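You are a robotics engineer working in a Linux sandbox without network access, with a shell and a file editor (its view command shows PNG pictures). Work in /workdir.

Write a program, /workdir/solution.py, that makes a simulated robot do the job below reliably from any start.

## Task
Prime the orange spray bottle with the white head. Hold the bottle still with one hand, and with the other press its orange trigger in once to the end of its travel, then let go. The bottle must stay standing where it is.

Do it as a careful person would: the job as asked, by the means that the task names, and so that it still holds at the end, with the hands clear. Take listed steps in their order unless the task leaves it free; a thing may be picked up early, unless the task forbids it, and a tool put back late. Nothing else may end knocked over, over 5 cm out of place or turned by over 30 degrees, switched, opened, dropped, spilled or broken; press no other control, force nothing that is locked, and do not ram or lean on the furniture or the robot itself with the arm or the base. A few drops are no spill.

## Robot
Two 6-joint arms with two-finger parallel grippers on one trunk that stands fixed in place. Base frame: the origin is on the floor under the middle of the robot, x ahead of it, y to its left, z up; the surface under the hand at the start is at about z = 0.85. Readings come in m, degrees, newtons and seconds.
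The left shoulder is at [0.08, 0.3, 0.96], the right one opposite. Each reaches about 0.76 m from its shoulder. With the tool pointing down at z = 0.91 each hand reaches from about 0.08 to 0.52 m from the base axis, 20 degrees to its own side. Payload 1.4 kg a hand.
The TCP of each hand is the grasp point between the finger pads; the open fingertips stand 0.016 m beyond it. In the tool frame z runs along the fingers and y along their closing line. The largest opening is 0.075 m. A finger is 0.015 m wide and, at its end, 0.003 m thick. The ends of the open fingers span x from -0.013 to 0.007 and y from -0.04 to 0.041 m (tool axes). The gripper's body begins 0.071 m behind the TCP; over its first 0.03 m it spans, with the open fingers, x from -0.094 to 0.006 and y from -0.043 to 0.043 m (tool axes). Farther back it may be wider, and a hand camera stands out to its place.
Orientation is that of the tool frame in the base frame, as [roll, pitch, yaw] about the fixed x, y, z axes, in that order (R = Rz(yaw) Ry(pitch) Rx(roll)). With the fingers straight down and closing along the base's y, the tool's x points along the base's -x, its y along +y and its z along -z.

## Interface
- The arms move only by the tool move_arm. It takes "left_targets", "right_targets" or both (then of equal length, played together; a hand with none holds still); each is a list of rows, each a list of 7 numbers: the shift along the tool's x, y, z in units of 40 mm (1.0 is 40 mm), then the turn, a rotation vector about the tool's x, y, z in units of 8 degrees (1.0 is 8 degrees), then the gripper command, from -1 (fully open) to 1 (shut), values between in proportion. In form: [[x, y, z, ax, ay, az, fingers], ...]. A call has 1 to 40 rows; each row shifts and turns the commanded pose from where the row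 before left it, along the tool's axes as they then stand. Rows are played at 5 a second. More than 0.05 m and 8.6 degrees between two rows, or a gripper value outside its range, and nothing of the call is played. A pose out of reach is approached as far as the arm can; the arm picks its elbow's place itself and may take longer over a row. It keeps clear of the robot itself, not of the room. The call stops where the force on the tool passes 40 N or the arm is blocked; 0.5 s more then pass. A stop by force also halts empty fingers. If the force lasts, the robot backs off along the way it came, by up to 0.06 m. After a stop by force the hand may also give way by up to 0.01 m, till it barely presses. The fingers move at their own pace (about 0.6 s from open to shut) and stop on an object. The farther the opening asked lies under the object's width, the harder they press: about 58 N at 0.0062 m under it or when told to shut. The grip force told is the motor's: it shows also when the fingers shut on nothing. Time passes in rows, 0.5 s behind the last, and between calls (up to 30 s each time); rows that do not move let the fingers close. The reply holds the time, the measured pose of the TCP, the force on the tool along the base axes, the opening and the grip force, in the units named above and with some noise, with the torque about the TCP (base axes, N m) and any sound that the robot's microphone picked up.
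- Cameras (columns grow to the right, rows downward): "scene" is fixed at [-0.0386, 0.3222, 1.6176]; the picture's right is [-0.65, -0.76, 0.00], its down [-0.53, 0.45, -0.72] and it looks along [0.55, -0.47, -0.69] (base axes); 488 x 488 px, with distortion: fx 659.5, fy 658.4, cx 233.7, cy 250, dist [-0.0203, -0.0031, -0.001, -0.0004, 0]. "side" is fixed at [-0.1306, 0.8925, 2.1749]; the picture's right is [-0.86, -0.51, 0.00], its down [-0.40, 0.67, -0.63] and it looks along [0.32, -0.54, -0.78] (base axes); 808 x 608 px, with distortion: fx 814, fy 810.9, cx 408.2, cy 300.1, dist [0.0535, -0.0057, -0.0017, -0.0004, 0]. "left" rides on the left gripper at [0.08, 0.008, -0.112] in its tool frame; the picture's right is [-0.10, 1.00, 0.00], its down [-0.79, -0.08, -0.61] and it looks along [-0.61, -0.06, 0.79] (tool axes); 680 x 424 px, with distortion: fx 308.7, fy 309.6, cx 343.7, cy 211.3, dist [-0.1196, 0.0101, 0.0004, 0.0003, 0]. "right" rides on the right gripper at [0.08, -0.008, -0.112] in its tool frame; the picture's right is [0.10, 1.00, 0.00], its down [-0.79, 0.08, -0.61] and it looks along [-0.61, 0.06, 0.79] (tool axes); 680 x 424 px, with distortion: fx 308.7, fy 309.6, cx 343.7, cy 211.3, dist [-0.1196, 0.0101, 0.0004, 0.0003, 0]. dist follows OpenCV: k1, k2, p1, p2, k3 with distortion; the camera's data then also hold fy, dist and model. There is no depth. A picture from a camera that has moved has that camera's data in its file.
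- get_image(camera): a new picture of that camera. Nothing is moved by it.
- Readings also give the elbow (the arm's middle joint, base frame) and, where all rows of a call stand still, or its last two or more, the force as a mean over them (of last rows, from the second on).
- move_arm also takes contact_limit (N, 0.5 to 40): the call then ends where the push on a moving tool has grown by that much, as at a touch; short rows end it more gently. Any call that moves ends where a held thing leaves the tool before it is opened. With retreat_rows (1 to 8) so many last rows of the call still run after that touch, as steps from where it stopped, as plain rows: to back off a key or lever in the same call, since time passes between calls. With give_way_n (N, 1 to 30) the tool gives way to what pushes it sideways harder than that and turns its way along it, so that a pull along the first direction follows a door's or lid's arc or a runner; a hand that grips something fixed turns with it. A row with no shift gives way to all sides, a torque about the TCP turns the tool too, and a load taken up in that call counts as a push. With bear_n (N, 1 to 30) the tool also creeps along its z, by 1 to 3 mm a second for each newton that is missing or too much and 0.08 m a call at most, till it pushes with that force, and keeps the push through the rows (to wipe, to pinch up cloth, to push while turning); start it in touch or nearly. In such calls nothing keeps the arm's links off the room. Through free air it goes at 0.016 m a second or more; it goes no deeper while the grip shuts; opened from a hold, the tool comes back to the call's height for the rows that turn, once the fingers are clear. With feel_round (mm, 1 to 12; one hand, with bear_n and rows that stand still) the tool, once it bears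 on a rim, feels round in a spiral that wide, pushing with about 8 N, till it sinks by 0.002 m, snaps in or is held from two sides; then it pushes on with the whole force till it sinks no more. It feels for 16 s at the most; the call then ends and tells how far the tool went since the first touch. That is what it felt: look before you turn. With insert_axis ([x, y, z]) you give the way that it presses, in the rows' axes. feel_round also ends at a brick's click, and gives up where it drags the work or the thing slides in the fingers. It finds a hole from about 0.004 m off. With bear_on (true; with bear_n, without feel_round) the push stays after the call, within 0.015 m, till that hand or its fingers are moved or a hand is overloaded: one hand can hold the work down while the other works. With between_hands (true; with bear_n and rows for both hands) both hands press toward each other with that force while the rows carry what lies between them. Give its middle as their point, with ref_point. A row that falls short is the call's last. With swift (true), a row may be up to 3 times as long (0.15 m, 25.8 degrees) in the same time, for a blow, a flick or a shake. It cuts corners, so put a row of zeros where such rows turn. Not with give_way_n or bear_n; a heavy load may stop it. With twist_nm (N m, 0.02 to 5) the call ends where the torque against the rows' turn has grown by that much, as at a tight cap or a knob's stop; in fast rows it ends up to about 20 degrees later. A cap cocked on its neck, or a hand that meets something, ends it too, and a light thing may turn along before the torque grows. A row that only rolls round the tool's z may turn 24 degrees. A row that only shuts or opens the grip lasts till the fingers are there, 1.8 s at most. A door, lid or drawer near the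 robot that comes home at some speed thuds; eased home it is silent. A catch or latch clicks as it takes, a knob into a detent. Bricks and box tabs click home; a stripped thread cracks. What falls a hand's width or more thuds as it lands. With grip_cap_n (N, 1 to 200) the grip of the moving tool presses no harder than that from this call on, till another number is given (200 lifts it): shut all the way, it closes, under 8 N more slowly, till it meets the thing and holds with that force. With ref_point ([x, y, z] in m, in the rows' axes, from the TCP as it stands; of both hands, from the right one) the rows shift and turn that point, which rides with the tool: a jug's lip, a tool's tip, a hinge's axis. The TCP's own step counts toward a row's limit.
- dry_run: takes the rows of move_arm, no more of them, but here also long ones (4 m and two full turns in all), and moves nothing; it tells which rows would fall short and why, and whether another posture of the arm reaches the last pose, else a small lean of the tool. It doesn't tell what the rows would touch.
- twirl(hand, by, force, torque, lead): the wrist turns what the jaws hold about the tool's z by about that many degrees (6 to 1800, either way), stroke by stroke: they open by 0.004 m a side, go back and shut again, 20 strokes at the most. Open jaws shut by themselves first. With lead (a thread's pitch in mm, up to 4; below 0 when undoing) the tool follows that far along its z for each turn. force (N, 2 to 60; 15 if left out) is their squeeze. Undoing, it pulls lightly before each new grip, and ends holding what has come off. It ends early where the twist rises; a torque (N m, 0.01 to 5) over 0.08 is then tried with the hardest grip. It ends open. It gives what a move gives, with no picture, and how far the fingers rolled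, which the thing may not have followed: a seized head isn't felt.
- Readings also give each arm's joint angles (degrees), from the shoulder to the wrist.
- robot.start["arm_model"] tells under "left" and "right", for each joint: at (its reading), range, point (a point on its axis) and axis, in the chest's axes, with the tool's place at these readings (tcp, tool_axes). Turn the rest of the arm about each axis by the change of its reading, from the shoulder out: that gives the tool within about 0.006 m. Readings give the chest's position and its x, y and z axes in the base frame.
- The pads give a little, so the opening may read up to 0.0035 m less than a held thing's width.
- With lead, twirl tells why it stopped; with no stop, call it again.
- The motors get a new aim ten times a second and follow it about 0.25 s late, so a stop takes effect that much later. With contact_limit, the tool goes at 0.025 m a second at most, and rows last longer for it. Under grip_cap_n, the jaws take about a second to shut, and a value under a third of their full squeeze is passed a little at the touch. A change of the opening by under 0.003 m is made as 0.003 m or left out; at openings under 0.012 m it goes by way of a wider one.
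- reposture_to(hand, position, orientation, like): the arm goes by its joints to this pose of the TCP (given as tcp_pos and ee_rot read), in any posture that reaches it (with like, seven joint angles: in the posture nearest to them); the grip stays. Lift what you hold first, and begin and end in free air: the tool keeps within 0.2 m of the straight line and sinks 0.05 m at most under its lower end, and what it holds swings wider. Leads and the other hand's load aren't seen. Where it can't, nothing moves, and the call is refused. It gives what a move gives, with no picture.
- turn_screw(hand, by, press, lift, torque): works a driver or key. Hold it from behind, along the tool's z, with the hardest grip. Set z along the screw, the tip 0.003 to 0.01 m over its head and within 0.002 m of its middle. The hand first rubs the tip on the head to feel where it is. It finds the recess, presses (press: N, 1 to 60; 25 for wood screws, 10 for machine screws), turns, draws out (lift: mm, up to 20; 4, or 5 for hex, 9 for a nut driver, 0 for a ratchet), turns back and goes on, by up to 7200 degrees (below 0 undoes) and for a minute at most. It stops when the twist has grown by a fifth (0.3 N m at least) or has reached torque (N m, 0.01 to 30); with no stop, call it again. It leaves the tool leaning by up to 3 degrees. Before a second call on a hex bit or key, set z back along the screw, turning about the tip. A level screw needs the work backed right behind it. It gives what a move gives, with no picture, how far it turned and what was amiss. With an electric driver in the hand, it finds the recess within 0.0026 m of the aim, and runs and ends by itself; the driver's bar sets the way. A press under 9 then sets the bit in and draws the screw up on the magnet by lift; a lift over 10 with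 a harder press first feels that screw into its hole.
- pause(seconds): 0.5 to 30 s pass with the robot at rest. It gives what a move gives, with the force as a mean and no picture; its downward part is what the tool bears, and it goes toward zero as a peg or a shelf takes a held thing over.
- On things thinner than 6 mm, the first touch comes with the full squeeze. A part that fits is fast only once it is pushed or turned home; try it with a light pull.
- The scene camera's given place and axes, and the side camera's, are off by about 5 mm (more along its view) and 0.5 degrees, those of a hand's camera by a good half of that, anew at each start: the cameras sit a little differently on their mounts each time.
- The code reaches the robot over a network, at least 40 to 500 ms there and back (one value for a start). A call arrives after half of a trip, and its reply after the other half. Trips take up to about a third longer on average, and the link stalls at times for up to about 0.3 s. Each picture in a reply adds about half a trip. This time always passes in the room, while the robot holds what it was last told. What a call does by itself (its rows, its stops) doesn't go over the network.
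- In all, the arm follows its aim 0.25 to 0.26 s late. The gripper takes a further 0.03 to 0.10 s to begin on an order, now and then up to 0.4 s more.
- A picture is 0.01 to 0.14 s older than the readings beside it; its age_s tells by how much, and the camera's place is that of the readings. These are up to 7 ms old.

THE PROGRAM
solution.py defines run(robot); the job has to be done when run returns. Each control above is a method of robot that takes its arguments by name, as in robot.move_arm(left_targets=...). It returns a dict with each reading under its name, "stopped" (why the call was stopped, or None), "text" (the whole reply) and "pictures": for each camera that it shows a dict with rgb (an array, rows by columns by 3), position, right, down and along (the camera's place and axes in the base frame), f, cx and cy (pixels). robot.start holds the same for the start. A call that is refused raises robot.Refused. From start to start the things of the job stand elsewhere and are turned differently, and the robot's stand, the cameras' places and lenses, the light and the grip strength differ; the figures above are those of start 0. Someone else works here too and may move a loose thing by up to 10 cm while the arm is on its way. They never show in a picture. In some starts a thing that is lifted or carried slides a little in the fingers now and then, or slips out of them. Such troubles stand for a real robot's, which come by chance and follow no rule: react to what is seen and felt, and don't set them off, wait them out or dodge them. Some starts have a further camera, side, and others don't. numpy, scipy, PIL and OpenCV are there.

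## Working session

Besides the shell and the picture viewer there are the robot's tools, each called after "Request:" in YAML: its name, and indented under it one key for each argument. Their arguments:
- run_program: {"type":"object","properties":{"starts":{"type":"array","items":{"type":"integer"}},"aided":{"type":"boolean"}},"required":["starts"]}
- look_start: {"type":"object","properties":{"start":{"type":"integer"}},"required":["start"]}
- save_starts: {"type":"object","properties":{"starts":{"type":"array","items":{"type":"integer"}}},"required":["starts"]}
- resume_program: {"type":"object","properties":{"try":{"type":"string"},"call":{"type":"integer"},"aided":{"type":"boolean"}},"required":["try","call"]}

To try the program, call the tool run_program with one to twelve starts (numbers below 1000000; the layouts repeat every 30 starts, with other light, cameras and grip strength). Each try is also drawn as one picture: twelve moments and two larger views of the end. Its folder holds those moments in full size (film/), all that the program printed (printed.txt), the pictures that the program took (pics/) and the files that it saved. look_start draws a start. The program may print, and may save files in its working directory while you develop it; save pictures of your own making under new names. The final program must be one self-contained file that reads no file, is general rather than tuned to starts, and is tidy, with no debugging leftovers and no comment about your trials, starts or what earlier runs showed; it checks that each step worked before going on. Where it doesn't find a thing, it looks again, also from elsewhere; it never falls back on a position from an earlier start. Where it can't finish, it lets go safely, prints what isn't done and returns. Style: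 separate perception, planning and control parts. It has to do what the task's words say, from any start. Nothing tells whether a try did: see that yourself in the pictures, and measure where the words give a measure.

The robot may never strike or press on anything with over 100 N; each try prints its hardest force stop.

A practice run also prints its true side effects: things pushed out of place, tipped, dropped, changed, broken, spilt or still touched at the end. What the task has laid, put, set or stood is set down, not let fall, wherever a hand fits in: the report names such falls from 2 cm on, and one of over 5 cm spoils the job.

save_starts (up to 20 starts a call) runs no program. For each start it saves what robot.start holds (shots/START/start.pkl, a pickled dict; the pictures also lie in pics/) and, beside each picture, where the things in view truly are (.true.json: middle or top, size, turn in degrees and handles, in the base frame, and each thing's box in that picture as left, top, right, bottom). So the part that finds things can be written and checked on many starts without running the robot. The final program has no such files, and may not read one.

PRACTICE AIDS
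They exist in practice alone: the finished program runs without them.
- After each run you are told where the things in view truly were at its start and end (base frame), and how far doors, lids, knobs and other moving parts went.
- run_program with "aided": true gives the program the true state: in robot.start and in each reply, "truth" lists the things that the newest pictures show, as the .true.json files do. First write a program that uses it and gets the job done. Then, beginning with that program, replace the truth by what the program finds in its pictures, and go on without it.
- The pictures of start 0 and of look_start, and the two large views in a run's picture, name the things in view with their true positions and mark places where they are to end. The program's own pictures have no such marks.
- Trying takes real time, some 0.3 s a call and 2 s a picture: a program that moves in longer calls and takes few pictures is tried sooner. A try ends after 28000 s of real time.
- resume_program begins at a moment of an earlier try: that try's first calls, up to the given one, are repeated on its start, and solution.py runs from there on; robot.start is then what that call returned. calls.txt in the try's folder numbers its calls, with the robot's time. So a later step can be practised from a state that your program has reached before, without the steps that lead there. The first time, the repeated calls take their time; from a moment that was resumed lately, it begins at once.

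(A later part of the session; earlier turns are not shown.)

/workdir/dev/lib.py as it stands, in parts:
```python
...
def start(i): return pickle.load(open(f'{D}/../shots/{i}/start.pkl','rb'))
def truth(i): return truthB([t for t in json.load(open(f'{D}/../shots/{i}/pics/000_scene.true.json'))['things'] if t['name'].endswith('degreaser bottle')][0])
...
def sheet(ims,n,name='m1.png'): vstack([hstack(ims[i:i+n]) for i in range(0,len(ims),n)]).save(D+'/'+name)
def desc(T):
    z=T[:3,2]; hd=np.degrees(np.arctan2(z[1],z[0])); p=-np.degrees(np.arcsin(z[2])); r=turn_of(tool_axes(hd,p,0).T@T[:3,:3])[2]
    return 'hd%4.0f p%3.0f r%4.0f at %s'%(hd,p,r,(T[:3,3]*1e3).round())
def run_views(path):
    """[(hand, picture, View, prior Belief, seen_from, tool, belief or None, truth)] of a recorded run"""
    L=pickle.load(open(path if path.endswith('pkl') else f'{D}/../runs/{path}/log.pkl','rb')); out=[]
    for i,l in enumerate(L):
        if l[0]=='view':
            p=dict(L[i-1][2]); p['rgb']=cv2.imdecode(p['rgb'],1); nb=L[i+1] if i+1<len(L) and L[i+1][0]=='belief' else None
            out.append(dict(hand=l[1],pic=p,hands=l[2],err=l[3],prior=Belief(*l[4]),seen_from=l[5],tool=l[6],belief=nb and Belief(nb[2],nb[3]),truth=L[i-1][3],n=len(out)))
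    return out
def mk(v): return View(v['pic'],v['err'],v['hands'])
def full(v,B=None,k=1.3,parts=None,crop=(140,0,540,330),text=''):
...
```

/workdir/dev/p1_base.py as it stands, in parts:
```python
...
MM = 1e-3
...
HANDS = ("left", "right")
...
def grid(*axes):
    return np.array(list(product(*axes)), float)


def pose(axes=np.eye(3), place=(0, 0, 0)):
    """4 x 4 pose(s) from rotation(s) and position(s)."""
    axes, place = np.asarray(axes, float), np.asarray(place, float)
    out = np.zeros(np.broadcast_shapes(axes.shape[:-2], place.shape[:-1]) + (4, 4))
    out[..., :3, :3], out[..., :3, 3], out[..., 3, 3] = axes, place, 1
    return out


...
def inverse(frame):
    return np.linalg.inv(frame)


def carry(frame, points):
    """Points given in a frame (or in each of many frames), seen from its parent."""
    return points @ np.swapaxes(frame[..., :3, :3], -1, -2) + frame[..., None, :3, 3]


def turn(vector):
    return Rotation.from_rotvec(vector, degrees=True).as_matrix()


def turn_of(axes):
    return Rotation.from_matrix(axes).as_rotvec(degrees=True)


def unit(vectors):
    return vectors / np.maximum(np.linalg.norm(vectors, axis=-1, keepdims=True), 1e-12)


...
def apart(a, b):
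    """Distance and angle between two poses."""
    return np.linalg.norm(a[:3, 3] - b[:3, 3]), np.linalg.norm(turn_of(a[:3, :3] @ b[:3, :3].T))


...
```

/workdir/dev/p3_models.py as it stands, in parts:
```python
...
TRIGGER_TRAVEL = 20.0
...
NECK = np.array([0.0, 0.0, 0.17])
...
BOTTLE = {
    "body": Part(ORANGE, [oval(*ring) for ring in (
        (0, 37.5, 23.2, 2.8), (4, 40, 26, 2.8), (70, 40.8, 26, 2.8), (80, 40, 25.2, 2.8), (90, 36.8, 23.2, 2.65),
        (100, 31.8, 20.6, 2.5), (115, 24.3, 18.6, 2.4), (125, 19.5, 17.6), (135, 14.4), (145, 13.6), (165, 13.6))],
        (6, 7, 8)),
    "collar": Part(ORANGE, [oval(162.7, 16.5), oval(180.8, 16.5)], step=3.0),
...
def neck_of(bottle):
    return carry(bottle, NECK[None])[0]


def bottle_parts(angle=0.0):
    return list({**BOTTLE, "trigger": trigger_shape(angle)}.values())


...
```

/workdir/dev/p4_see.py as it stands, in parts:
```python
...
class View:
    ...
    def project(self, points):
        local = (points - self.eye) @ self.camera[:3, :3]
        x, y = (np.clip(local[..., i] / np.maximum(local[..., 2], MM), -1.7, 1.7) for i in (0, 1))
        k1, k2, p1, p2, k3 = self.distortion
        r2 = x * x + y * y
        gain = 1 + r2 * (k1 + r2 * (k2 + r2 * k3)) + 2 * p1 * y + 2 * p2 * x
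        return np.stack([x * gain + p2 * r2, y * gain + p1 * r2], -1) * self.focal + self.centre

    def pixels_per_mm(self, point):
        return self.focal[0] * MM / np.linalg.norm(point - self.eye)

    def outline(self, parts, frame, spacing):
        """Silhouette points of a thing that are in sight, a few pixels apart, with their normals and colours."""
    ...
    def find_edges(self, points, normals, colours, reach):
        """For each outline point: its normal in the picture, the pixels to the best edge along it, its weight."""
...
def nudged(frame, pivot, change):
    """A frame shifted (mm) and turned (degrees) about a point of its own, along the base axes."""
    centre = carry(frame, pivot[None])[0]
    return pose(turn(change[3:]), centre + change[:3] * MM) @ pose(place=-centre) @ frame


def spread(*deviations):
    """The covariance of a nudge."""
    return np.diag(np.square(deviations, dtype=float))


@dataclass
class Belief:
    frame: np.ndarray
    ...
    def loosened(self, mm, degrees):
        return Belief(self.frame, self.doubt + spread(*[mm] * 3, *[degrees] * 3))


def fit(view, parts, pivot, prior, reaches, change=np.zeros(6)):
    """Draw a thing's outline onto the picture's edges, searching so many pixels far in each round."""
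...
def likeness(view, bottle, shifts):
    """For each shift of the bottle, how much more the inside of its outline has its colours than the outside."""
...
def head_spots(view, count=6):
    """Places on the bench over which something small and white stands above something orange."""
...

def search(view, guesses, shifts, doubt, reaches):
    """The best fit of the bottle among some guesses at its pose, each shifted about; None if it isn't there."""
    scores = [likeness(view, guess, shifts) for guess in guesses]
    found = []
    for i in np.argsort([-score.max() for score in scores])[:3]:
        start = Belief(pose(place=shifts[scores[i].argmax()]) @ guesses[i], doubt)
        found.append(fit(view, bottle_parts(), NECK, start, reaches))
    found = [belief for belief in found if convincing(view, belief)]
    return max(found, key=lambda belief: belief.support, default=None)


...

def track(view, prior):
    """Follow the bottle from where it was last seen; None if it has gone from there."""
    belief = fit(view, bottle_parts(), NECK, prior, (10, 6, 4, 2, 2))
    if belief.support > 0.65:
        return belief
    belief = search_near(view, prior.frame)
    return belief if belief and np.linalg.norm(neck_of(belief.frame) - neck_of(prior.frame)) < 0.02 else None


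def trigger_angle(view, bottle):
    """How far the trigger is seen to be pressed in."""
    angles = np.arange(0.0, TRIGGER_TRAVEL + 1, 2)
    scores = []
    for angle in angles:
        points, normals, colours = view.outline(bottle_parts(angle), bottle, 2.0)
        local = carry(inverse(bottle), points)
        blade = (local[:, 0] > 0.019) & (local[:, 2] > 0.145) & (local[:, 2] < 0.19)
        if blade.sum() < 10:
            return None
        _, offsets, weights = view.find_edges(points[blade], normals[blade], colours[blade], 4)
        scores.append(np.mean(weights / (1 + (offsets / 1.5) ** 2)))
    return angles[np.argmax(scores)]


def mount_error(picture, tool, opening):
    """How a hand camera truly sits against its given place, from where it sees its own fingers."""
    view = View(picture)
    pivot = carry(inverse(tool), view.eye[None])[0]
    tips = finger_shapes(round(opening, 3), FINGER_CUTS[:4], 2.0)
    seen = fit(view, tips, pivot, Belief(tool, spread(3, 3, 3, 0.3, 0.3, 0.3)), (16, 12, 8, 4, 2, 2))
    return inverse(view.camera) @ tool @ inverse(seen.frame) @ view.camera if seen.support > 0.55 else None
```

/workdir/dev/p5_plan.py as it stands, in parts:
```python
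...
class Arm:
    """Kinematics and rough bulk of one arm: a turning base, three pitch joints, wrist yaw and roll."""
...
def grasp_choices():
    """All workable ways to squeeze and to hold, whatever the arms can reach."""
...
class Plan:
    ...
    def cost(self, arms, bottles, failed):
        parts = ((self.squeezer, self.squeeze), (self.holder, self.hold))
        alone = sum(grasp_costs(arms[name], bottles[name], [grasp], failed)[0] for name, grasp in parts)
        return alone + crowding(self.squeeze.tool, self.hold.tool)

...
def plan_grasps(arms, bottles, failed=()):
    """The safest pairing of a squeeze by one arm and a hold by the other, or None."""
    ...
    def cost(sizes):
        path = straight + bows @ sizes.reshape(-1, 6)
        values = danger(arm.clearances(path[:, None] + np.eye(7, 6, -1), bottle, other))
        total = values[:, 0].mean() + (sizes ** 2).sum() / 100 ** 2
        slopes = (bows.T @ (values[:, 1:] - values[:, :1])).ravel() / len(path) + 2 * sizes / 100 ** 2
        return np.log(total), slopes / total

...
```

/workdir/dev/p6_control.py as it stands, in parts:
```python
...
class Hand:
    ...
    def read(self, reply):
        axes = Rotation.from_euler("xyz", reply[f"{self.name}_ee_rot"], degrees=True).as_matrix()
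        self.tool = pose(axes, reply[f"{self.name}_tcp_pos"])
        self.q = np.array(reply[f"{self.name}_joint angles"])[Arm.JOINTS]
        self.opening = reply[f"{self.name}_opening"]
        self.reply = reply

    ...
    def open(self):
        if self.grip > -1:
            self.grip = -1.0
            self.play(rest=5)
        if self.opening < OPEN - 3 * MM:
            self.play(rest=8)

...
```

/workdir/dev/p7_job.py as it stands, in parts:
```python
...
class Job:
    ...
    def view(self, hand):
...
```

View /workdir/dev/m1.png

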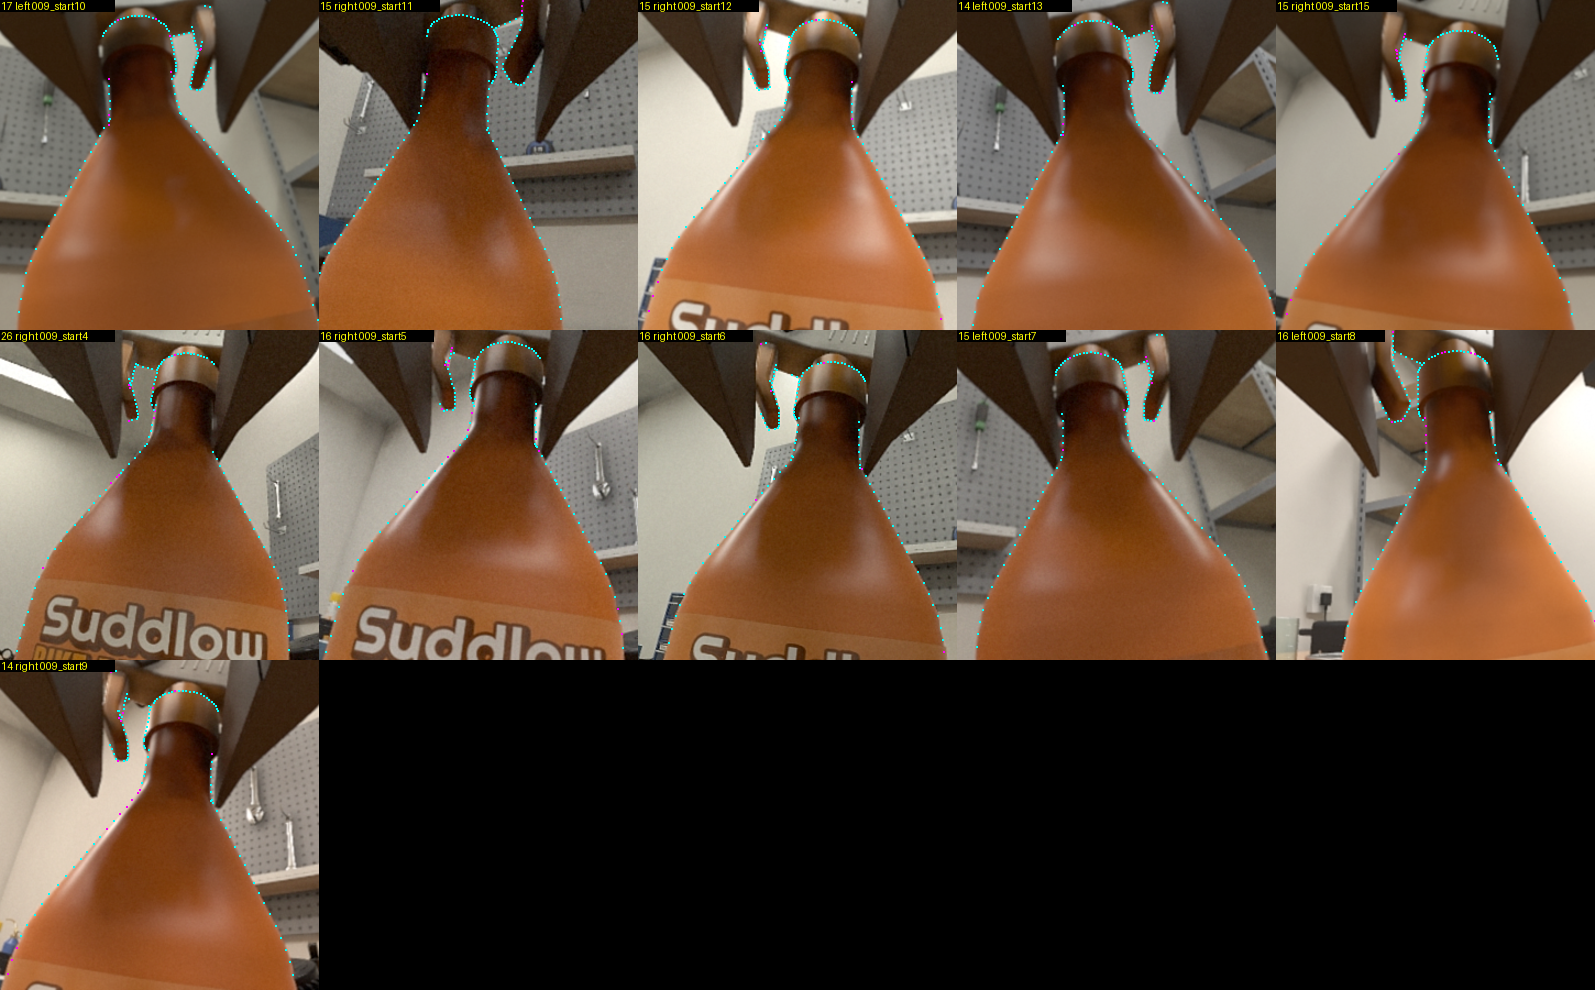

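```bash
cd /workdir/dev; python - <<'E'
s=open('p4_see.py').read()
old=s[s.index('def trigger_angle'):s.index('def mount_error')]
new='''def trigger_angle(view, bottle):
    """How far the trigger is seen to be pressed in; None if it can't be made out."""
    angles = np.arange(0.0, TRIGGER_TRAVEL + 1)
    scores = np.zeros(len(angles))
    for i, angle in enumerate(angles):
        points, normals, colours = view.outline(bottle_parts(angle), bottle, 2.0)
        local = carry(inverse(bottle), points)
        blade = (local[:, 0] > 0.019) & (local[:, 2] > 0.145) & (local[:, 2] < 0.18)
        if blade.sum() >= 10:
            _, offsets, weights = view.find_edges(points[blade], normals[blade], colours[blade], 4)
            scores[i] = np.mean(weights / (1 + (offsets / 1.5) ** 2))
    DBG.append(scores)
    return angles[scores.argmax()] if scores.max() > 0.5 else None


DBG=[]
'''
open('p4_see.py','w').write(s.replace(old,new))
E
cat > t_trig.py <<'E'
from lib import *
np.set_printoptions(suppress=True,linewidth=200,precision=2)
for run in sorted(glob.glob('../runs/00[89]_*')):
    run=os.path.basename(run)
    V=run_views(run)
    sq=[v for v in V if v['truth'] and v['truth'][3]>15]
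    if not sq: continue
    v=sq[0]; view=mk(v); last=V[v['n']-1]
    f=fit(view,[p for n,p in BOTTLE.items() if n!='trigger'],NECK,v['prior'].loosened(3,2),(10,6,4,2,2))
    print(run,'squeezed',trigger_angle(view,f.frame),round(float(f.support),2),(DBG[-1]*100).astype(int))
    print('    before',trigger_angle(mk(last),last['belief'].frame),(DBG[-1]*100).astype(int))
    print('    end   ',trigger_angle(mk(V[-1]),V[-1]['belief'].frame),(DBG[-1]*100).astype(int))
E
python t_trig.py
cat > t_cover.py <<'E'
from lib import *
s=start(0); arms={h:Arm(s,h) for h in HANDS}
t0=time.time(); print([len(g) for g in grasp_choices()],time.time()-t0)
for r in (.45,.5,.55,.6,.63,.66):
    for az in (0,10,20,27):
        o=''
        for hd in range(0,360,15):
            B=pose(turn([0,0,hd]),(r*np.cos(np.radians(az)),r*np.sin(np.radians(az)),.85)); Bs={h:B for h in HANDS}
            P=plan_grasps(arms,Bs); o+=' X' if P is None else ' %d'%min(9,int(P.cost(arms,Bs,())*10))
        print(r,az,o,flush=True)
E
python t_cover.py
python - <<'E'
import sys; sys.path.insert(0,'/workdir/dev')
from lib import *
for i in range(30):
    B=truth(i); print(i,'r %.2f az %.0f hd %.0f'%(np.hypot(*B[:2,3]),np.degrees(np.arctan2(B[1,3],B[0,3])),turn_of(B[:3,:3])[2]),end=' | ')
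E
```

```text
009_start10 squeezed 20.0 0.94 [ 0  0  0  0  0  0  0  0  0 26 27 27 31 27 20 23 14 16 22 43 78]
    before 0.0 [88 72 40 22 10  6  8 17 18 16 15 17 17 16 14 11 10  9  8  6  5]
    end    0.0 [95 89 69 48 37 27 15 14 11 15 18 17 20 20 22 23 22 18 18 17 16]
009_start11 squeezed 20.0 0.97 [ 0  0  0  0  0 39 28 31 47 40 39 41 46 31 23 20 19 27 38 66 84]
    before 0.0 [95 62 30 23 31 35 25 22 25 25 19 14 16 14 17 18 19 17 20 15 17]
    end    0.0 [93 87 69 52 40 26 18 13 10 11 13 14 16 15 17 16 16 15 16 16 19]
009_start12 squeezed 20.0 0.93 [ 0  0  0  0  0  0  0  0  0  0 23 29 34 30 24 20 15 14 15 34 70]
    before 0.0 [94 70 38 21 13  7 10 19 18 19 20 23 26 20 14 12 12 14 12  7  6]
    end    0.0 [95 87 72 55 44 34 34 31 31 26 31 27 22 25 27 28 27 22 20 16 14]
009_start13 squeezed 20.0 0.94 [ 0  0  0  0  0  0  0  0  0  0  0 34 34 29 23 23 24 22 18 35 74]
    before 0.0 [93 67 35 16  7  5 10 19 18 17 18 19 20 17 15 14 11 12 10  7  5]
    end    0.0 [96 83 61 44 32 26 19 17 17 17 17 17 17 16 15 15 15 15 14 11  8]
009_start15 squeezed 20.0 0.88 [ 0  0  0  0  0  0  0  0  0  0  0  0 30 26 23 14 10  9 18 36 73]
    before 0.0 [93 69 37 18  9  5  7 14 13 10 15 14 14 14 17 17 12 12  9  6  4]
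    end    0.0 [94 77 55 42 29 27 20 24 28 38 45 45 44 38 32 37 36 37 34 33 31]
009_start4 squeezed 20.0 0.87 [ 0  0  0  0  0  0  0  0  0  0  0  0  0  0  0  0  0 28 32 45 77]
    before 0.0 [86 79 46 25 14  7 11 22 24 16 18 20 22 23 23 18 16 13 13 11  8]
    end    0.0 [79 67 49 35 25 24 21 24 30 34 33 28 25 25 23 27 28 27 16 12 10]
009_start5 squeezed 20.0 0.87 [ 0  0  0  0  0  0  0  0  0  0  0  0 45 47 43 28 14 12 18 38 74]
    before 0.0 [83 76 44 28 17 10 16 25 21 17 15 19 21 22 22 20 15 19 15  9  4]
    end    0.0 [96 80 57 44 33 26 19 18 17 22 25 26 31 31 32 31 30 34 29 27 25]
009_start6 squeezed 20.0 0.92 [ 0  0  0  0  0  0  0  0  0  0  0 44 47 32 27 18 19 15 17 35 69]
    before 0.0 [89 69 40 20 14  7  8 11 19 16 18 17 20 20 19 18 14 13 11  8  6]
    end    0.0 [81 76 62 51 39 32 30 30 39 45 48 51 60 64 61 55 45 40 48 39 36]
009_start7 squeezed 20.0 0.93 [ 0  0  0  0  0  0  0  0  0  0  0 25 34 31 23 20 22 19 21 42 80]
    before 0.0 [87 72 42 22 14 10  9 16 17 20 21 21 21 18 19 16 11 10  9  6  4]
    end    0.0 [98 87 67 48 37 20 23 19 19 19 19 19 18 17 18 17 17 15 13  9  8]
009_start8 squeezed 19.0 0.92 [ 0  0  0  0  0 41 37 44 39 30 34 26 27 34 30 22 21 31 52 75 63]
    before 0.0 [93 58 37 30 29 23 22 22 14 20 17 11  8  5  6  6  6  5  8 11 16]
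    end    0.0 [91 79 59 45 41 43 45 40 31 26 24 25 26 26 26 23 24 27 25 24 26]
009_start9 squeezed 20.0 0.84 [ 0  0  0  0  0  0  0  0  0  0  0 29 30 37 26 20 21 13 16 33 66]
    before 0.0 [92 71 42 27 17  9 13 18 19 19 21 21 21 22 16 12 12 12 10  9  6]
    end    0.0 [92 88 68 50 41 35 32 29 33 34 38 39 39 39 46 49 52 52 47 47 51]
[458, 680] 16.612436056137085
0.45 0  1 1 1 1 1 1 1 2 2 2 2 1 1 1 2 2 2 2 1 1 1 1 1 1
0.45 10  1 1 2 1 1 1 1 2 2 2 2 2 1 1 2 2 2 2 1 1 1 1 1 1
0.45 20  1 1 1 1 1 1 2 2 2 2 2 2 1 1 2 3 3 3 3 1 1 1 1 1
0.45 27  1 1 1 1 1 1 2 2 2 2 2 2 2 1 2 3 4 4 4 1 1 1 1 1
0.5 0  2 1 1 1 1 1 1 2 2 2 2 2 1 2 2 2 2 2 1 1 1 1 1 2
0.5 10  1 1 2 1 1 1 1 2 2 2 2 2 1 2 2 2 2 2 1 1 1 1 1 1
0.5 20  1 1 1 2 1 1 1 2 2 2 2 2 1 1 2 2 3 3 3 1 1 1 1 1
0.5 27  1 1 1 1 1 1 1 2 2 2 2 2 2 1 1 3 3 4 5 1 1 1 1 1
0.55 0  3 2 1 1 1 1 2 2 2 2 2 2 2 2 2 2 2 3 2 1 1 1 1 2
0.55 10  1 2 2 1 1 1 1 2 2 2 2 2 1 2 2 2 2 3 3 1 1 1 1 1
0.55 20  2 1 1 2 1 1 1 3 2 2 2 2 2 1 3 3 3 3 4 1 1 1 1 1
0.55 27  2 1 1 1 1 1 2 6 2 2 2 2 2 1 1 3 3 4 5 3 1 1 1 1
0.6 0  4 2 1 1 1 1 3 3 2 2 2 2 3 2 2 2 3 4 3 1 1 1 1 2
0.6 10  3 3 2 1 1 1 2 3 2 2 2 2 2 3 3 3 3 4 5 2 1 1 1 2
0.6 20  7 2 1 2 1 1 6 5 2 2 2 2 2 2 4 4 4 4 9 2 1 1 2 2
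0.6 27  9 9 2 1 2 3 X 9 4 2 2 2 2 4 1 4 4 5 9 4 2 2 2 4
0.63 0  4 2 2 1 1 1 3 3 3 2 2 2 4 3 2 3 3 4 3 1 1 1 2 2
0.63 10  7 4 2 1 1 2 9 3 2 2 2 2 3 4 3 3 4 4 6 2 1 1 2 3
Still running in the background as job /tmp/bash_jobs.1000/f5c515da52c7 (pid 2736).
```

```bash
sleep 200; cat /tmp/bash_jobs.1000/f5c515da52c7/stdout | tail -9; cat /workdir/dev/t_global.py
```

```text
0.63 0  4 2 2 1 1 1 3 3 3 2 2 2 4 3 2 3 3 4 3 1 1 1 2 2
0.63 10  7 4 2 1 1 2 9 3 2 2 2 2 3 4 3 3 4 4 6 2 1 1 2 3
0.63 20  X 5 2 2 2 5 X 9 3 2 2 3 4 3 4 4 4 6 X 3 2 2 3 6
0.63 27  X X 9 5 8 X X X 9 7 7 5 6 9 6 5 6 9 X 7 5 8 9 X
0.66 0  9 3 2 1 1 2 X 3 3 3 2 3 6 3 3 3 4 4 X 2 1 1 2 3
0.66 10  9 4 2 1 1 5 9 4 3 2 2 3 7 5 4 4 4 8 7 2 2 2 3 7
0.66 20  X X 8 5 8 X X X 9 7 7 7 8 9 5 5 7 X X 5 5 7 9 X
0.66 27  X X X X X X X X X X X X X X X X X X X X X X X X
0 r 0.47 az 4 hd 53 | 1 r 0.55 az -22 hd 35 | 2 r 0.52 az -18 hd 66 | 3 r 0.48 az 21 hd -118 | 4 r 0.51 az -5 hd 153 | 5 r 0.47 az 21 hd 137 | 6 r 0.46 az 1 hd 125 | 7 r 0.51 az 1 hd -125 | 8 r 0.46 az 6 hd 48 | 9 r 0.55 az 15 hd 136 | 10 r 0.61 az 4 hd -111 | 11 r 0.62 az -5 hd -90 | 12 r 0.48 az 23 hd 119 | 13 r 0.60 az 14 hd -128 | 14 r 0.64 az 16 hd 59 | 15 r 0.59 az 7 hd 131 | 16 r 0.53 az 5 hd -124 | 17 r 0.53 az 23 hd 125 | 18 r 0.47 az 18 hd -49 | 19 r 0.55 az 4 hd 17 | 20 r 0.57 az -26 hd 164 | 21 r 0.47 az 22 hd -23 | 22 r 0.47 az 11 hd -159 | 23 r 0.46 az 9 hd -97 | 24 r 0.62 az 25 hd -131 | 25 r 0.57 az 0 hd -146 | 26 r 0.46 az 5 hd 20 | 27 r 0.49 az 18 hd -129 | 28 r 0.59 az -14 hd 22 | 29 r 0.63 az 22 hd 147 | from lib import *
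R=[]
for i in range(40):
    s=start(i); B=truth(i); o='%2d'%i
    for c in('scene','side'):
        t0=time.time(); v=View(s['pictures'][c]); b=search_bench(v)
        if b is None: o+=' | none'; print(i,c,'none'); continue
        r=[likeness(v,b.frame,np.zeros((1,3)))[0],b.support,*((b.frame-B)[:2,3]*1e3),turn_of(B[:3,:3].T@b.frame[:3,:3])[2],time.time()-t0]; R.append([c=='side']+r)
        if r[0]<.55 or r[1]<.65 or np.hypot(r[2],r[3])>22 or abs(r[4])>4: print(i,c,np.round(r,2),flush=True)
R=np.array(R); np.set_printoptions(precision=2,suppress=True)
for k in(0,1): print(R[R[:,0]==k,1:].mean(0),R[R[:,0]==k,1:].std(0))
```

```bash
cd /workdir/dev; mkdir -p old; cp p*.py old/; python - <<'E'
s=open('p4_see.py').read()
s=s.replace("    DBG.append(scores)\n","").replace("DBG=[]\n","")
old=s[s.index('def search(view'):s.index('def track(')]
new='''def search(view, guesses, shifts, doubt, reaches, tries):
    """The best fit of the bottle among some guesses at its pose, each shifted about; None if it isn't there."""
    scores = [likeness(view, guess, shifts) for guess in guesses]
    found = []
    for i in np.argsort([-score.max() for score in scores])[:tries]:
        start = Belief(pose(place=shifts[scores[i].argmax()]) @ guesses[i], doubt)
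        found.append(fit(view, bottle_parts(), NECK, start, reaches))
    found = [belief for belief in found if convincing(view, belief)]
    return max(found, key=lambda belief: belief.support, default=None)


def convincing(view, belief):
    return belief.support > 0.5 and belief.support + likeness(view, belief.frame, np.zeros((1, 3)))[0] > 1.1


def search_bench(view, doubt=spread(8, 8, 0.5, 0.5, 0.5, 10)):
    """Seek the bottle all over the bench in a picture from high up."""
    guesses = [pose(turn([0, 0, heading]), foot) for foot, heading in product(head_spots(view), range(0, 360, 12))]
    shifts = grid(*[range(-24, 25, 4)] * 2, [0]) * MM
    return search(view, guesses, shifts, doubt, (4, 3, 2, 2), 3)


def search_near(view, guess):
    """Seek the bottle around a guess in a picture from a hand, whose own place is known only roughly."""
    sight = unit(neck_of(guess) - view.eye)
    across = unit(np.cross(sight, view.camera[:3, 1]))
    shifts = grid(*[range(-45, 46, 3)] * 2) * MM @ [across, np.cross(sight, across)]
    guesses = [nudged(guess, NECK, np.r_[depth * sight, 0, 0, heading])
               for depth, heading in product(range(-30, 31, 15), (-8, 0, 8))]
    return search(view, guesses, shifts, HAND_DOUBT, (10, 6, 4, 3, 2, 2), 10)


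'''
s=s.replace(old,new)
s=s.replace('''@dataclass
class Belief:''','''HAND_DOUBT = spread(12, 12, 12, 4, 4, 7)    # of a pose as a hand's readings would put it


@dataclass
class Belief:''')
open('p4_see.py','w').write(s)
E
cat > t_near.py <<'E'
from lib import *
np.set_printoptions(suppress=True,linewidth=200,precision=1)
for run in sorted(glob.glob('../runs/00[89]_*')):
    run=os.path.basename(run)
    for v in [v for v in run_views(run) if v['seen_from'] is None][:4]:
        t0=time.time(); view=mk(v); b=search_near(view,v['prior'].frame)
        if b is None: print(run,v['n'],'NONE'); continue
        d=inverse((v['belief'] or v['prior']).frame)@b.frame
        print(run,v['n'],'%.2f %.2f %.1fs'%(b.support,likeness(view,b.frame,np.zeros((1,3)))[0],time.time()-t0),(carry(d,NECK[None])[0]-NECK)*1e3,turn_of(d[:3,:3]),desc(inverse(b.frame)@v['tool']))
E
python t_near.py
```

```text
008_start0 0 0.96 0.65 0.7s [ 0.1  0.2 -0. ] [ 0.  -0.  -0.3] hd-108 p 16 r  -0 at [ 73. 152. 188.]
008_start0 1 0.97 0.76 0.5s [-0.5 -0.   0.2] [-0.   0.1  0. ] hd  -1 p 34 r   0 at [-139.   -5.  284.]
008_start1 0 0.93 0.50 0.7s [-0.1 -0.4  0.1] [-0.   0.1  0.3] hd-110 p 17 r   2 at [ 69. 145. 190.]
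008_start1 1 0.94 0.79 0.5s [ 0.4  0.  -0.2] [-0.  -0.1 -0.1] hd   0 p 43 r  -1 at [-113.   -8.  311.]
008_start2 0 0.98 0.74 0.7s [ 0.1  0.2 -0. ] [-0.1  0.   0.1] hd-110 p 13 r  -4 at [ 63. 168. 212.]
008_start2 1 0.96 0.81 0.5s [-0.1  0.   0. ] [-0.  0. -0.] hd -12 p 29 r  -1 at [-121.   29.  304.]
008_start3 0 0.93 0.66 0.8s [-0. -0. -0.] [-0.4  0.1 -0.2] hd  73 p 19 r -12 at [ -38. -163.  205.]
008_start3 1 0.82 0.63 0.6s [-0.1 -0.1  0.1] [0.2 0.1 0.4] hd 179 p 28 r   3 at [179. -15. 302.]
009_start10 0 0.90 0.72 0.7s [-0.   1.1  0.1] [-0.5 -0.1 -2.7] hd  91 p 17 r   3 at [  12. -159.  198.]
009_start10 1 0.71 0.44 0.6s [-2.6  0.   0.1] [-0.2 -0.1 -0.2] hd-179 p 10 r   5 at [208.  12. 229.]
009_start11 0 0.96 0.70 0.7s [-0.1  0.1  0. ] [-0.1 -0.1  0.3] hd 109 p 17 r   1 at [  76. -145.  188.]
009_start11 1 0.93 0.66 0.5s [1.5 0.3 0. ] [ 0.1 -0.2 -0.1] hd  17 p 11 r   3 at [-177.  -42.  234.]
009_start12 0 0.81 0.63 0.6s [ 0.1 -0.3  0. ] [0.1 0.  0.4] hd -73 p 13 r  -4 at [-50. 156. 180.]
009_start12 1 0.98 0.70 0.6s [0.5 0.2 0.1] [ 0.  -0.   0.1] hd-158 p 29 r   1 at [177.  54. 303.]
009_start13 0 0.98 0.71 0.7s [0.  0.2 0. ] [ 0.  0. -0.] hd  94 p 20 r   1 at [  18. -161.  186.]
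009_start13 1 0.85 0.62 0.6s [-5.5  0.  -1. ] [ 0.2 -0.7  0.1] hd 178 p 23 r   6 at [197.  -1. 252.]
009_start14 0 0.97 0.72 0.7s [ 0.   0.1 -0. ] [ 0. -0.  0.] hd-108 p 16 r  -2 at [ 78. 153. 188.]
009_start14 1 0.78 0.54 0.5s [ -2.4  -4.2 -12. ] [-3.4  1.   2.8] hd  -3 p 10 r   4 at [-183.    8.  243.]
009_start14 2 0.98 0.70 0.7s [ 0.1  0.1 -0. ] [0.  0.  0.1] hd-107 p 16 r  -2 at [ 77. 155. 188.]
009_start14 3 0.79 0.51 0.5s [ -1.5  -4.6 -12.6] [-3.3  0.9  2.7] hd  -3 p  9 r   4 at [-184.    9.  247.]
009_start15 0 0.92 0.68 0.6s [ 0.  -1.2  0.2] [-0.7  0.1  1.5] hd -93 p 18 r  -5 at [ 14. 167. 208.]
009_start15 1 0.87 0.61 0.6s [2.6 0.2 0.6] [ 0.  -0.1  0.1] hd-173 p 32 r   1 at [176.  16. 288.]
009_start4 0 0.94 0.72 0.8s [ 0. -0.  0.] [ 0.  0. -0.] hd 114 p 22 r-175 at [  75. -108.  204.]
009_start4 1 0.98 0.55 0.5s [0.6 0.1 0.1] [ 0.  -0.   0.2] hd-162 p 19 r  -4 at [177.  51. 297.]
009_start4 3 0.97 0.64 0.7s [-0.  -0.1  0. ] [-0.   0.   0.1] hd -90 p 18 r   6 at [ 23. 140. 182.]
009_start4 4 0.88 0.59 0.6s [ 1.6 -0.1  0.6] [-0.  -0.1 -0.1] hd-177 p 31 r   1 at [166.  -7. 312.]
009_start5 0 0.81 0.65 0.7s [ 0.4 -3.1  0.1] [-0.7  0.2 -1.2] hd -83 p 18 r  -0 at [ 12. 162. 222.]
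009_start5 1 0.87 0.73 0.6s [-0.  0. -0.] [-0.  -0.1  0. ] hd-170 p 39 r  -2 at [172.  14. 321.]
009_start6 0 0.93 0.73 0.7s [ 0.  -0.5  0.1] [ 0.  -0.   0.3] hd -86 p 18 r  -3 at [ -3. 167. 194.]
009_start6 1 0.89 0.54 0.6s [-1.5 -0.1 -0.7] [0.1 0.1 0.1] hd-179 p 36 r   1 at [163.  10. 327.]
009_start7 0 0.96 0.65 0.7s [-0.   0.3  0. ] [-0.  -0.  -0.3] hd  95 p 18 r   1 at [  24. -167.  196.]
009_start7 1 0.89 0.65 0.6s [-0.4 -0.1 -0.2] [ 0.1 -0.   0.2] hd-179 p 41 r   3 at [161.  -6. 314.]
009_start8 0 0.95 0.62 0.7s [-0.1 -0.3  0.1] [ 0.  -0.  -0.1] hd-109 p 15 r   3 at [ 68. 149. 200.]
009_start8 1 0.98 0.78 0.5s [-4.4  0.5  2.3] [0.6 1.  0.2] hd  -1 p 38 r   3 at [-103.   -1.  329.]
009_start9 0 0.91 0.69 0.7s [-0.1  0.4 -0.1] [ 0.2 -0.1  0.9] hd -93 p 18 r  -4 at [ 18. 161. 190.]
009_start9 1 0.90 0.62 0.6s [-1.3  0.1 -0.6] [0.1 0.1 0. ] hd-180 p 39 r   2 at [165.   3. 318.]
```

```bash
cd /workdir/dev; cat > t1.py <<'E'
from lib import *
np.set_printoptions(suppress=True,linewidth=200,precision=1)
ims=[];R=[]
for run in sorted(glob.glob('../runs/00[89]_*')):
    run=os.path.basename(run)
    for v in run_views(run):
        if v['belief'] is None: continue
        b=fit(mk(v),bottle_parts(),NECK,v['belief'].loosened(1,.5),(2,2))
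        R.append((b.support,run,v))
R.sort(key=lambda r:r[0])
for sup,run,v in R[:10]:
    print('%.2f'%sup,run,v['n'],desc(inverse(v['belief'].frame)@v['tool']))
    c=mk(v).project(neck_of(v['belief'].frame)[None]+[0,0,.005])[0]; w=int(55*mk(v).pixels_per_mm(neck_of(v['belief'].frame)))
    ims.append(full(v,crop=(int(c[0]-w*.7),int(c[1]-w),int(c[0]+w*.7),int(c[1]+w)),k=220/w,text=run))
sheet(ims,5)
E
python t1.py
```

```text
0.67 009_start10 3 hd-179 p 11 r   0 at [139.  -2. 230.]
0.70 009_start11 4 hd   8 p  3 r   0 at [-73. -14. 211.]
0.72 009_start10 1 hd-180 p 10 r   5 at [205.  11. 229.]
0.74 009_start10 4 hd-180 p 10 r  -1 at [ 89.   1. 224.]
0.75 009_start5 0 hd -84 p 17 r  -0 at [ 16. 159. 220.]
0.75 009_start13 4 hd-179 p 20 r  -1 at [ 86.  -2. 238.]
0.75 009_start5 2 hd -84 p 17 r  -0 at [ 16. 159. 219.]
0.75 008_start0 17 hd  -2 p 36 r   0 at [-127.   -3.  291.]
0.76 009_start9 5 hd-179 p 50 r   1 at [ 44.  -2. 234.]
0.76 008_start3 4 hd 180 p 30 r  -0 at [ 52.   1. 225.]
```

View /workdir/dev/m1.png

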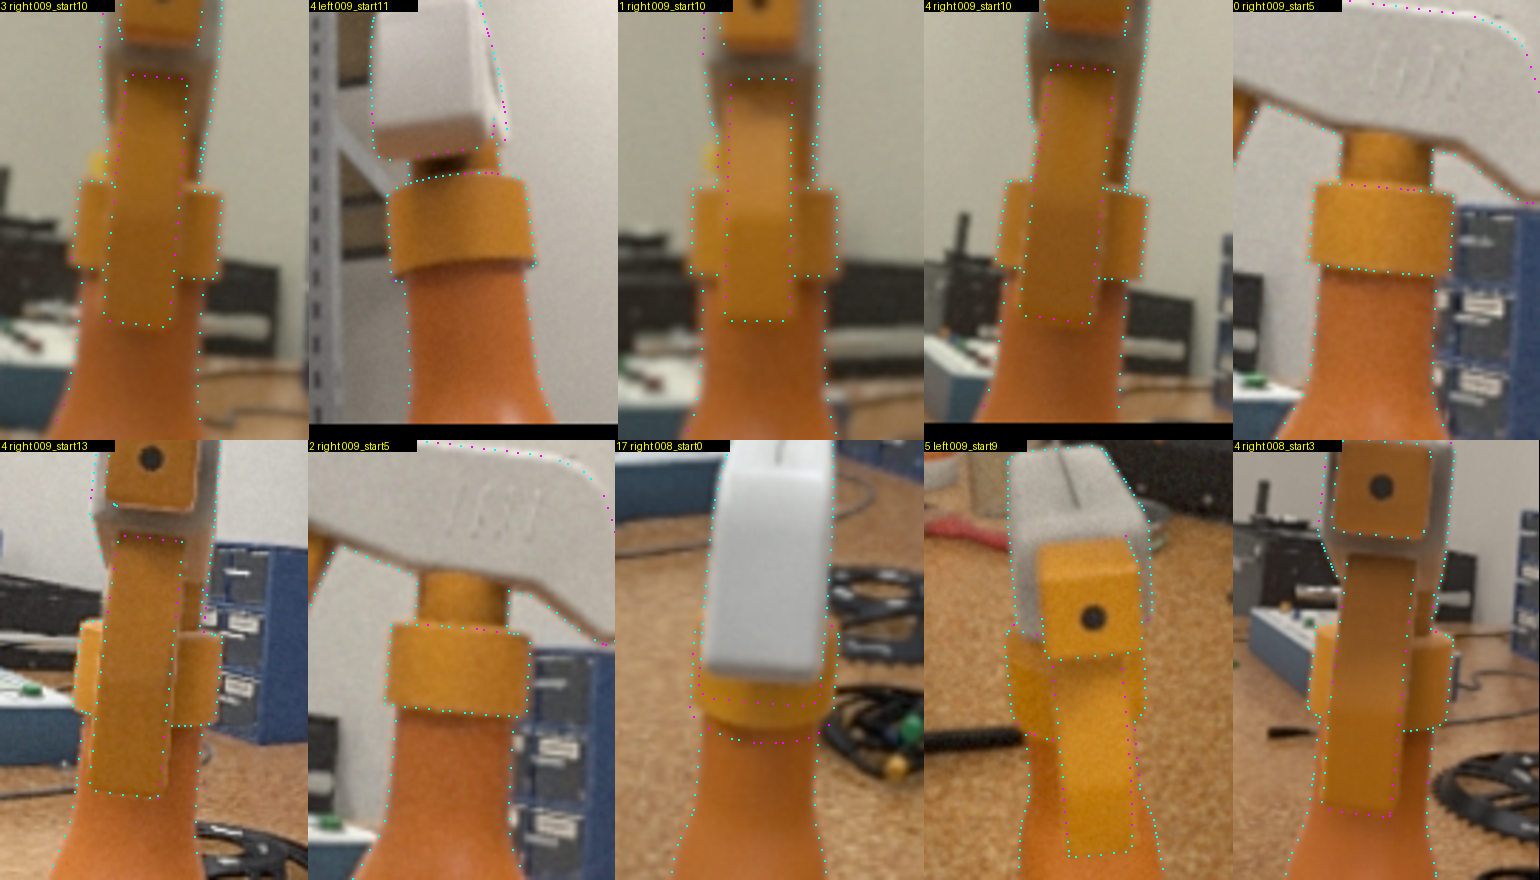

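```bash
cd /workdir/dev; cat > t_false.py <<'E'
from lib import *
np.set_printoptions(suppress=True,linewidth=200,precision=2)
rng=np.random.default_rng(0); R=[]
for run in sorted(glob.glob('../runs/00[89]_*')):
    run=os.path.basename(run)
    for v in run_views(run):
        if v['belief'] is None or v['seen_from'] is None: continue
        view=mk(v); B=v['belief'].frame
        for k in range(3):
            a=rng.uniform(0,7); r=rng.uniform(15,100); ch=np.r_[r*np.cos(a),r*np.sin(a),0,0,0,rng.uniform(-30,30)*rng.integers(2)]
            G=nudged(B,NECK,ch)
            if carry(inverse(v['tool']),neck_of(G)[None])[0,2]<0: continue
            b=fit(view,bottle_parts(),NECK,Belief(G,v['prior'].doubt).loosened(5,1.5),(10,6,4,2,2))
            e=np.linalg.norm(neck_of(b.frame)-neck_of(B))*1e3; ea=apart(b.frame,B)[1]
            R.append((b.support,likeness(view,b.frame,np.zeros((1,3)))[0],e,ea,np.linalg.norm(neck_of(b.frame)-neck_of(G))*1e3,np.linalg.norm(view.eye-neck_of(B))*1e3))
R=np.array(R); wrong=R[(R[:,2]>6)|(R[:,3]>8)]
print(len(R),len(wrong)); print(np.percentile(wrong[:,0],[50,90,95,99,100])); print(wrong[np.argsort(-wrong[:,0])[:25]])
E
python t_false.py
```

```text
588 578
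[0.18 0.3  0.34 0.45 0.84]
[[  0.84   0.66   6.57   0.54  27.47 302.93]
 [  0.72   0.67   6.66  19.8   18.86 287.86]
 [  0.6    0.69  10.66   1.66  27.61 299.95]
 [  0.47   0.65  22.53  15.87  14.68 302.59]
 [  0.46  -0.25  30.52   3.07   1.3  178.39]
 [  0.46   0.51   8.41   7.22  17.65 293.89]
 [  0.45  -0.14  32.44  12.24   1.8  120.12]
 [  0.44   0.14  51.82  28.26   2.62 181.49]
 [  0.44  -0.26  42.85   1.18   5.42 221.71]
 [  0.42   0.39  60.81  10.09   3.75 200.48]
 [  0.41   0.48   6.52   1.54  10.52 191.79]
 [  0.39  -0.06  27.73  18.65   3.07 219.22]
 [  0.38  -0.07  26.32   0.73   6.61 286.15]
 [  0.38   0.06  31.26   2.74   2.83 158.89]
 [  0.37   0.3   36.47   1.48   8.82 292.9 ]
 [  0.37   0.38  19.11   2.21  10.41 246.43]
 [  0.37  -0.08  84.9    3.09   4.62 232.88]
 [  0.36  -0.07  89.01   1.98   8.28 202.89]
 [  0.36  -0.06  37.74  22.74   2.89 138.64]
 [  0.36   0.3   45.22   3.44   4.58 288.67]
 [  0.36   0.01  31.38   2.17   6.51 231.03]
 [  0.35  -0.1   33.94   2.41   6.56 128.24]
 [  0.35  -0.03  37.35  19.23   2.85 196.53]
 [  0.35   0.38  21.28   0.53   9.08 293.3 ]
 [  0.34  -0.02  47.33   1.74   2.58 127.11]]
```

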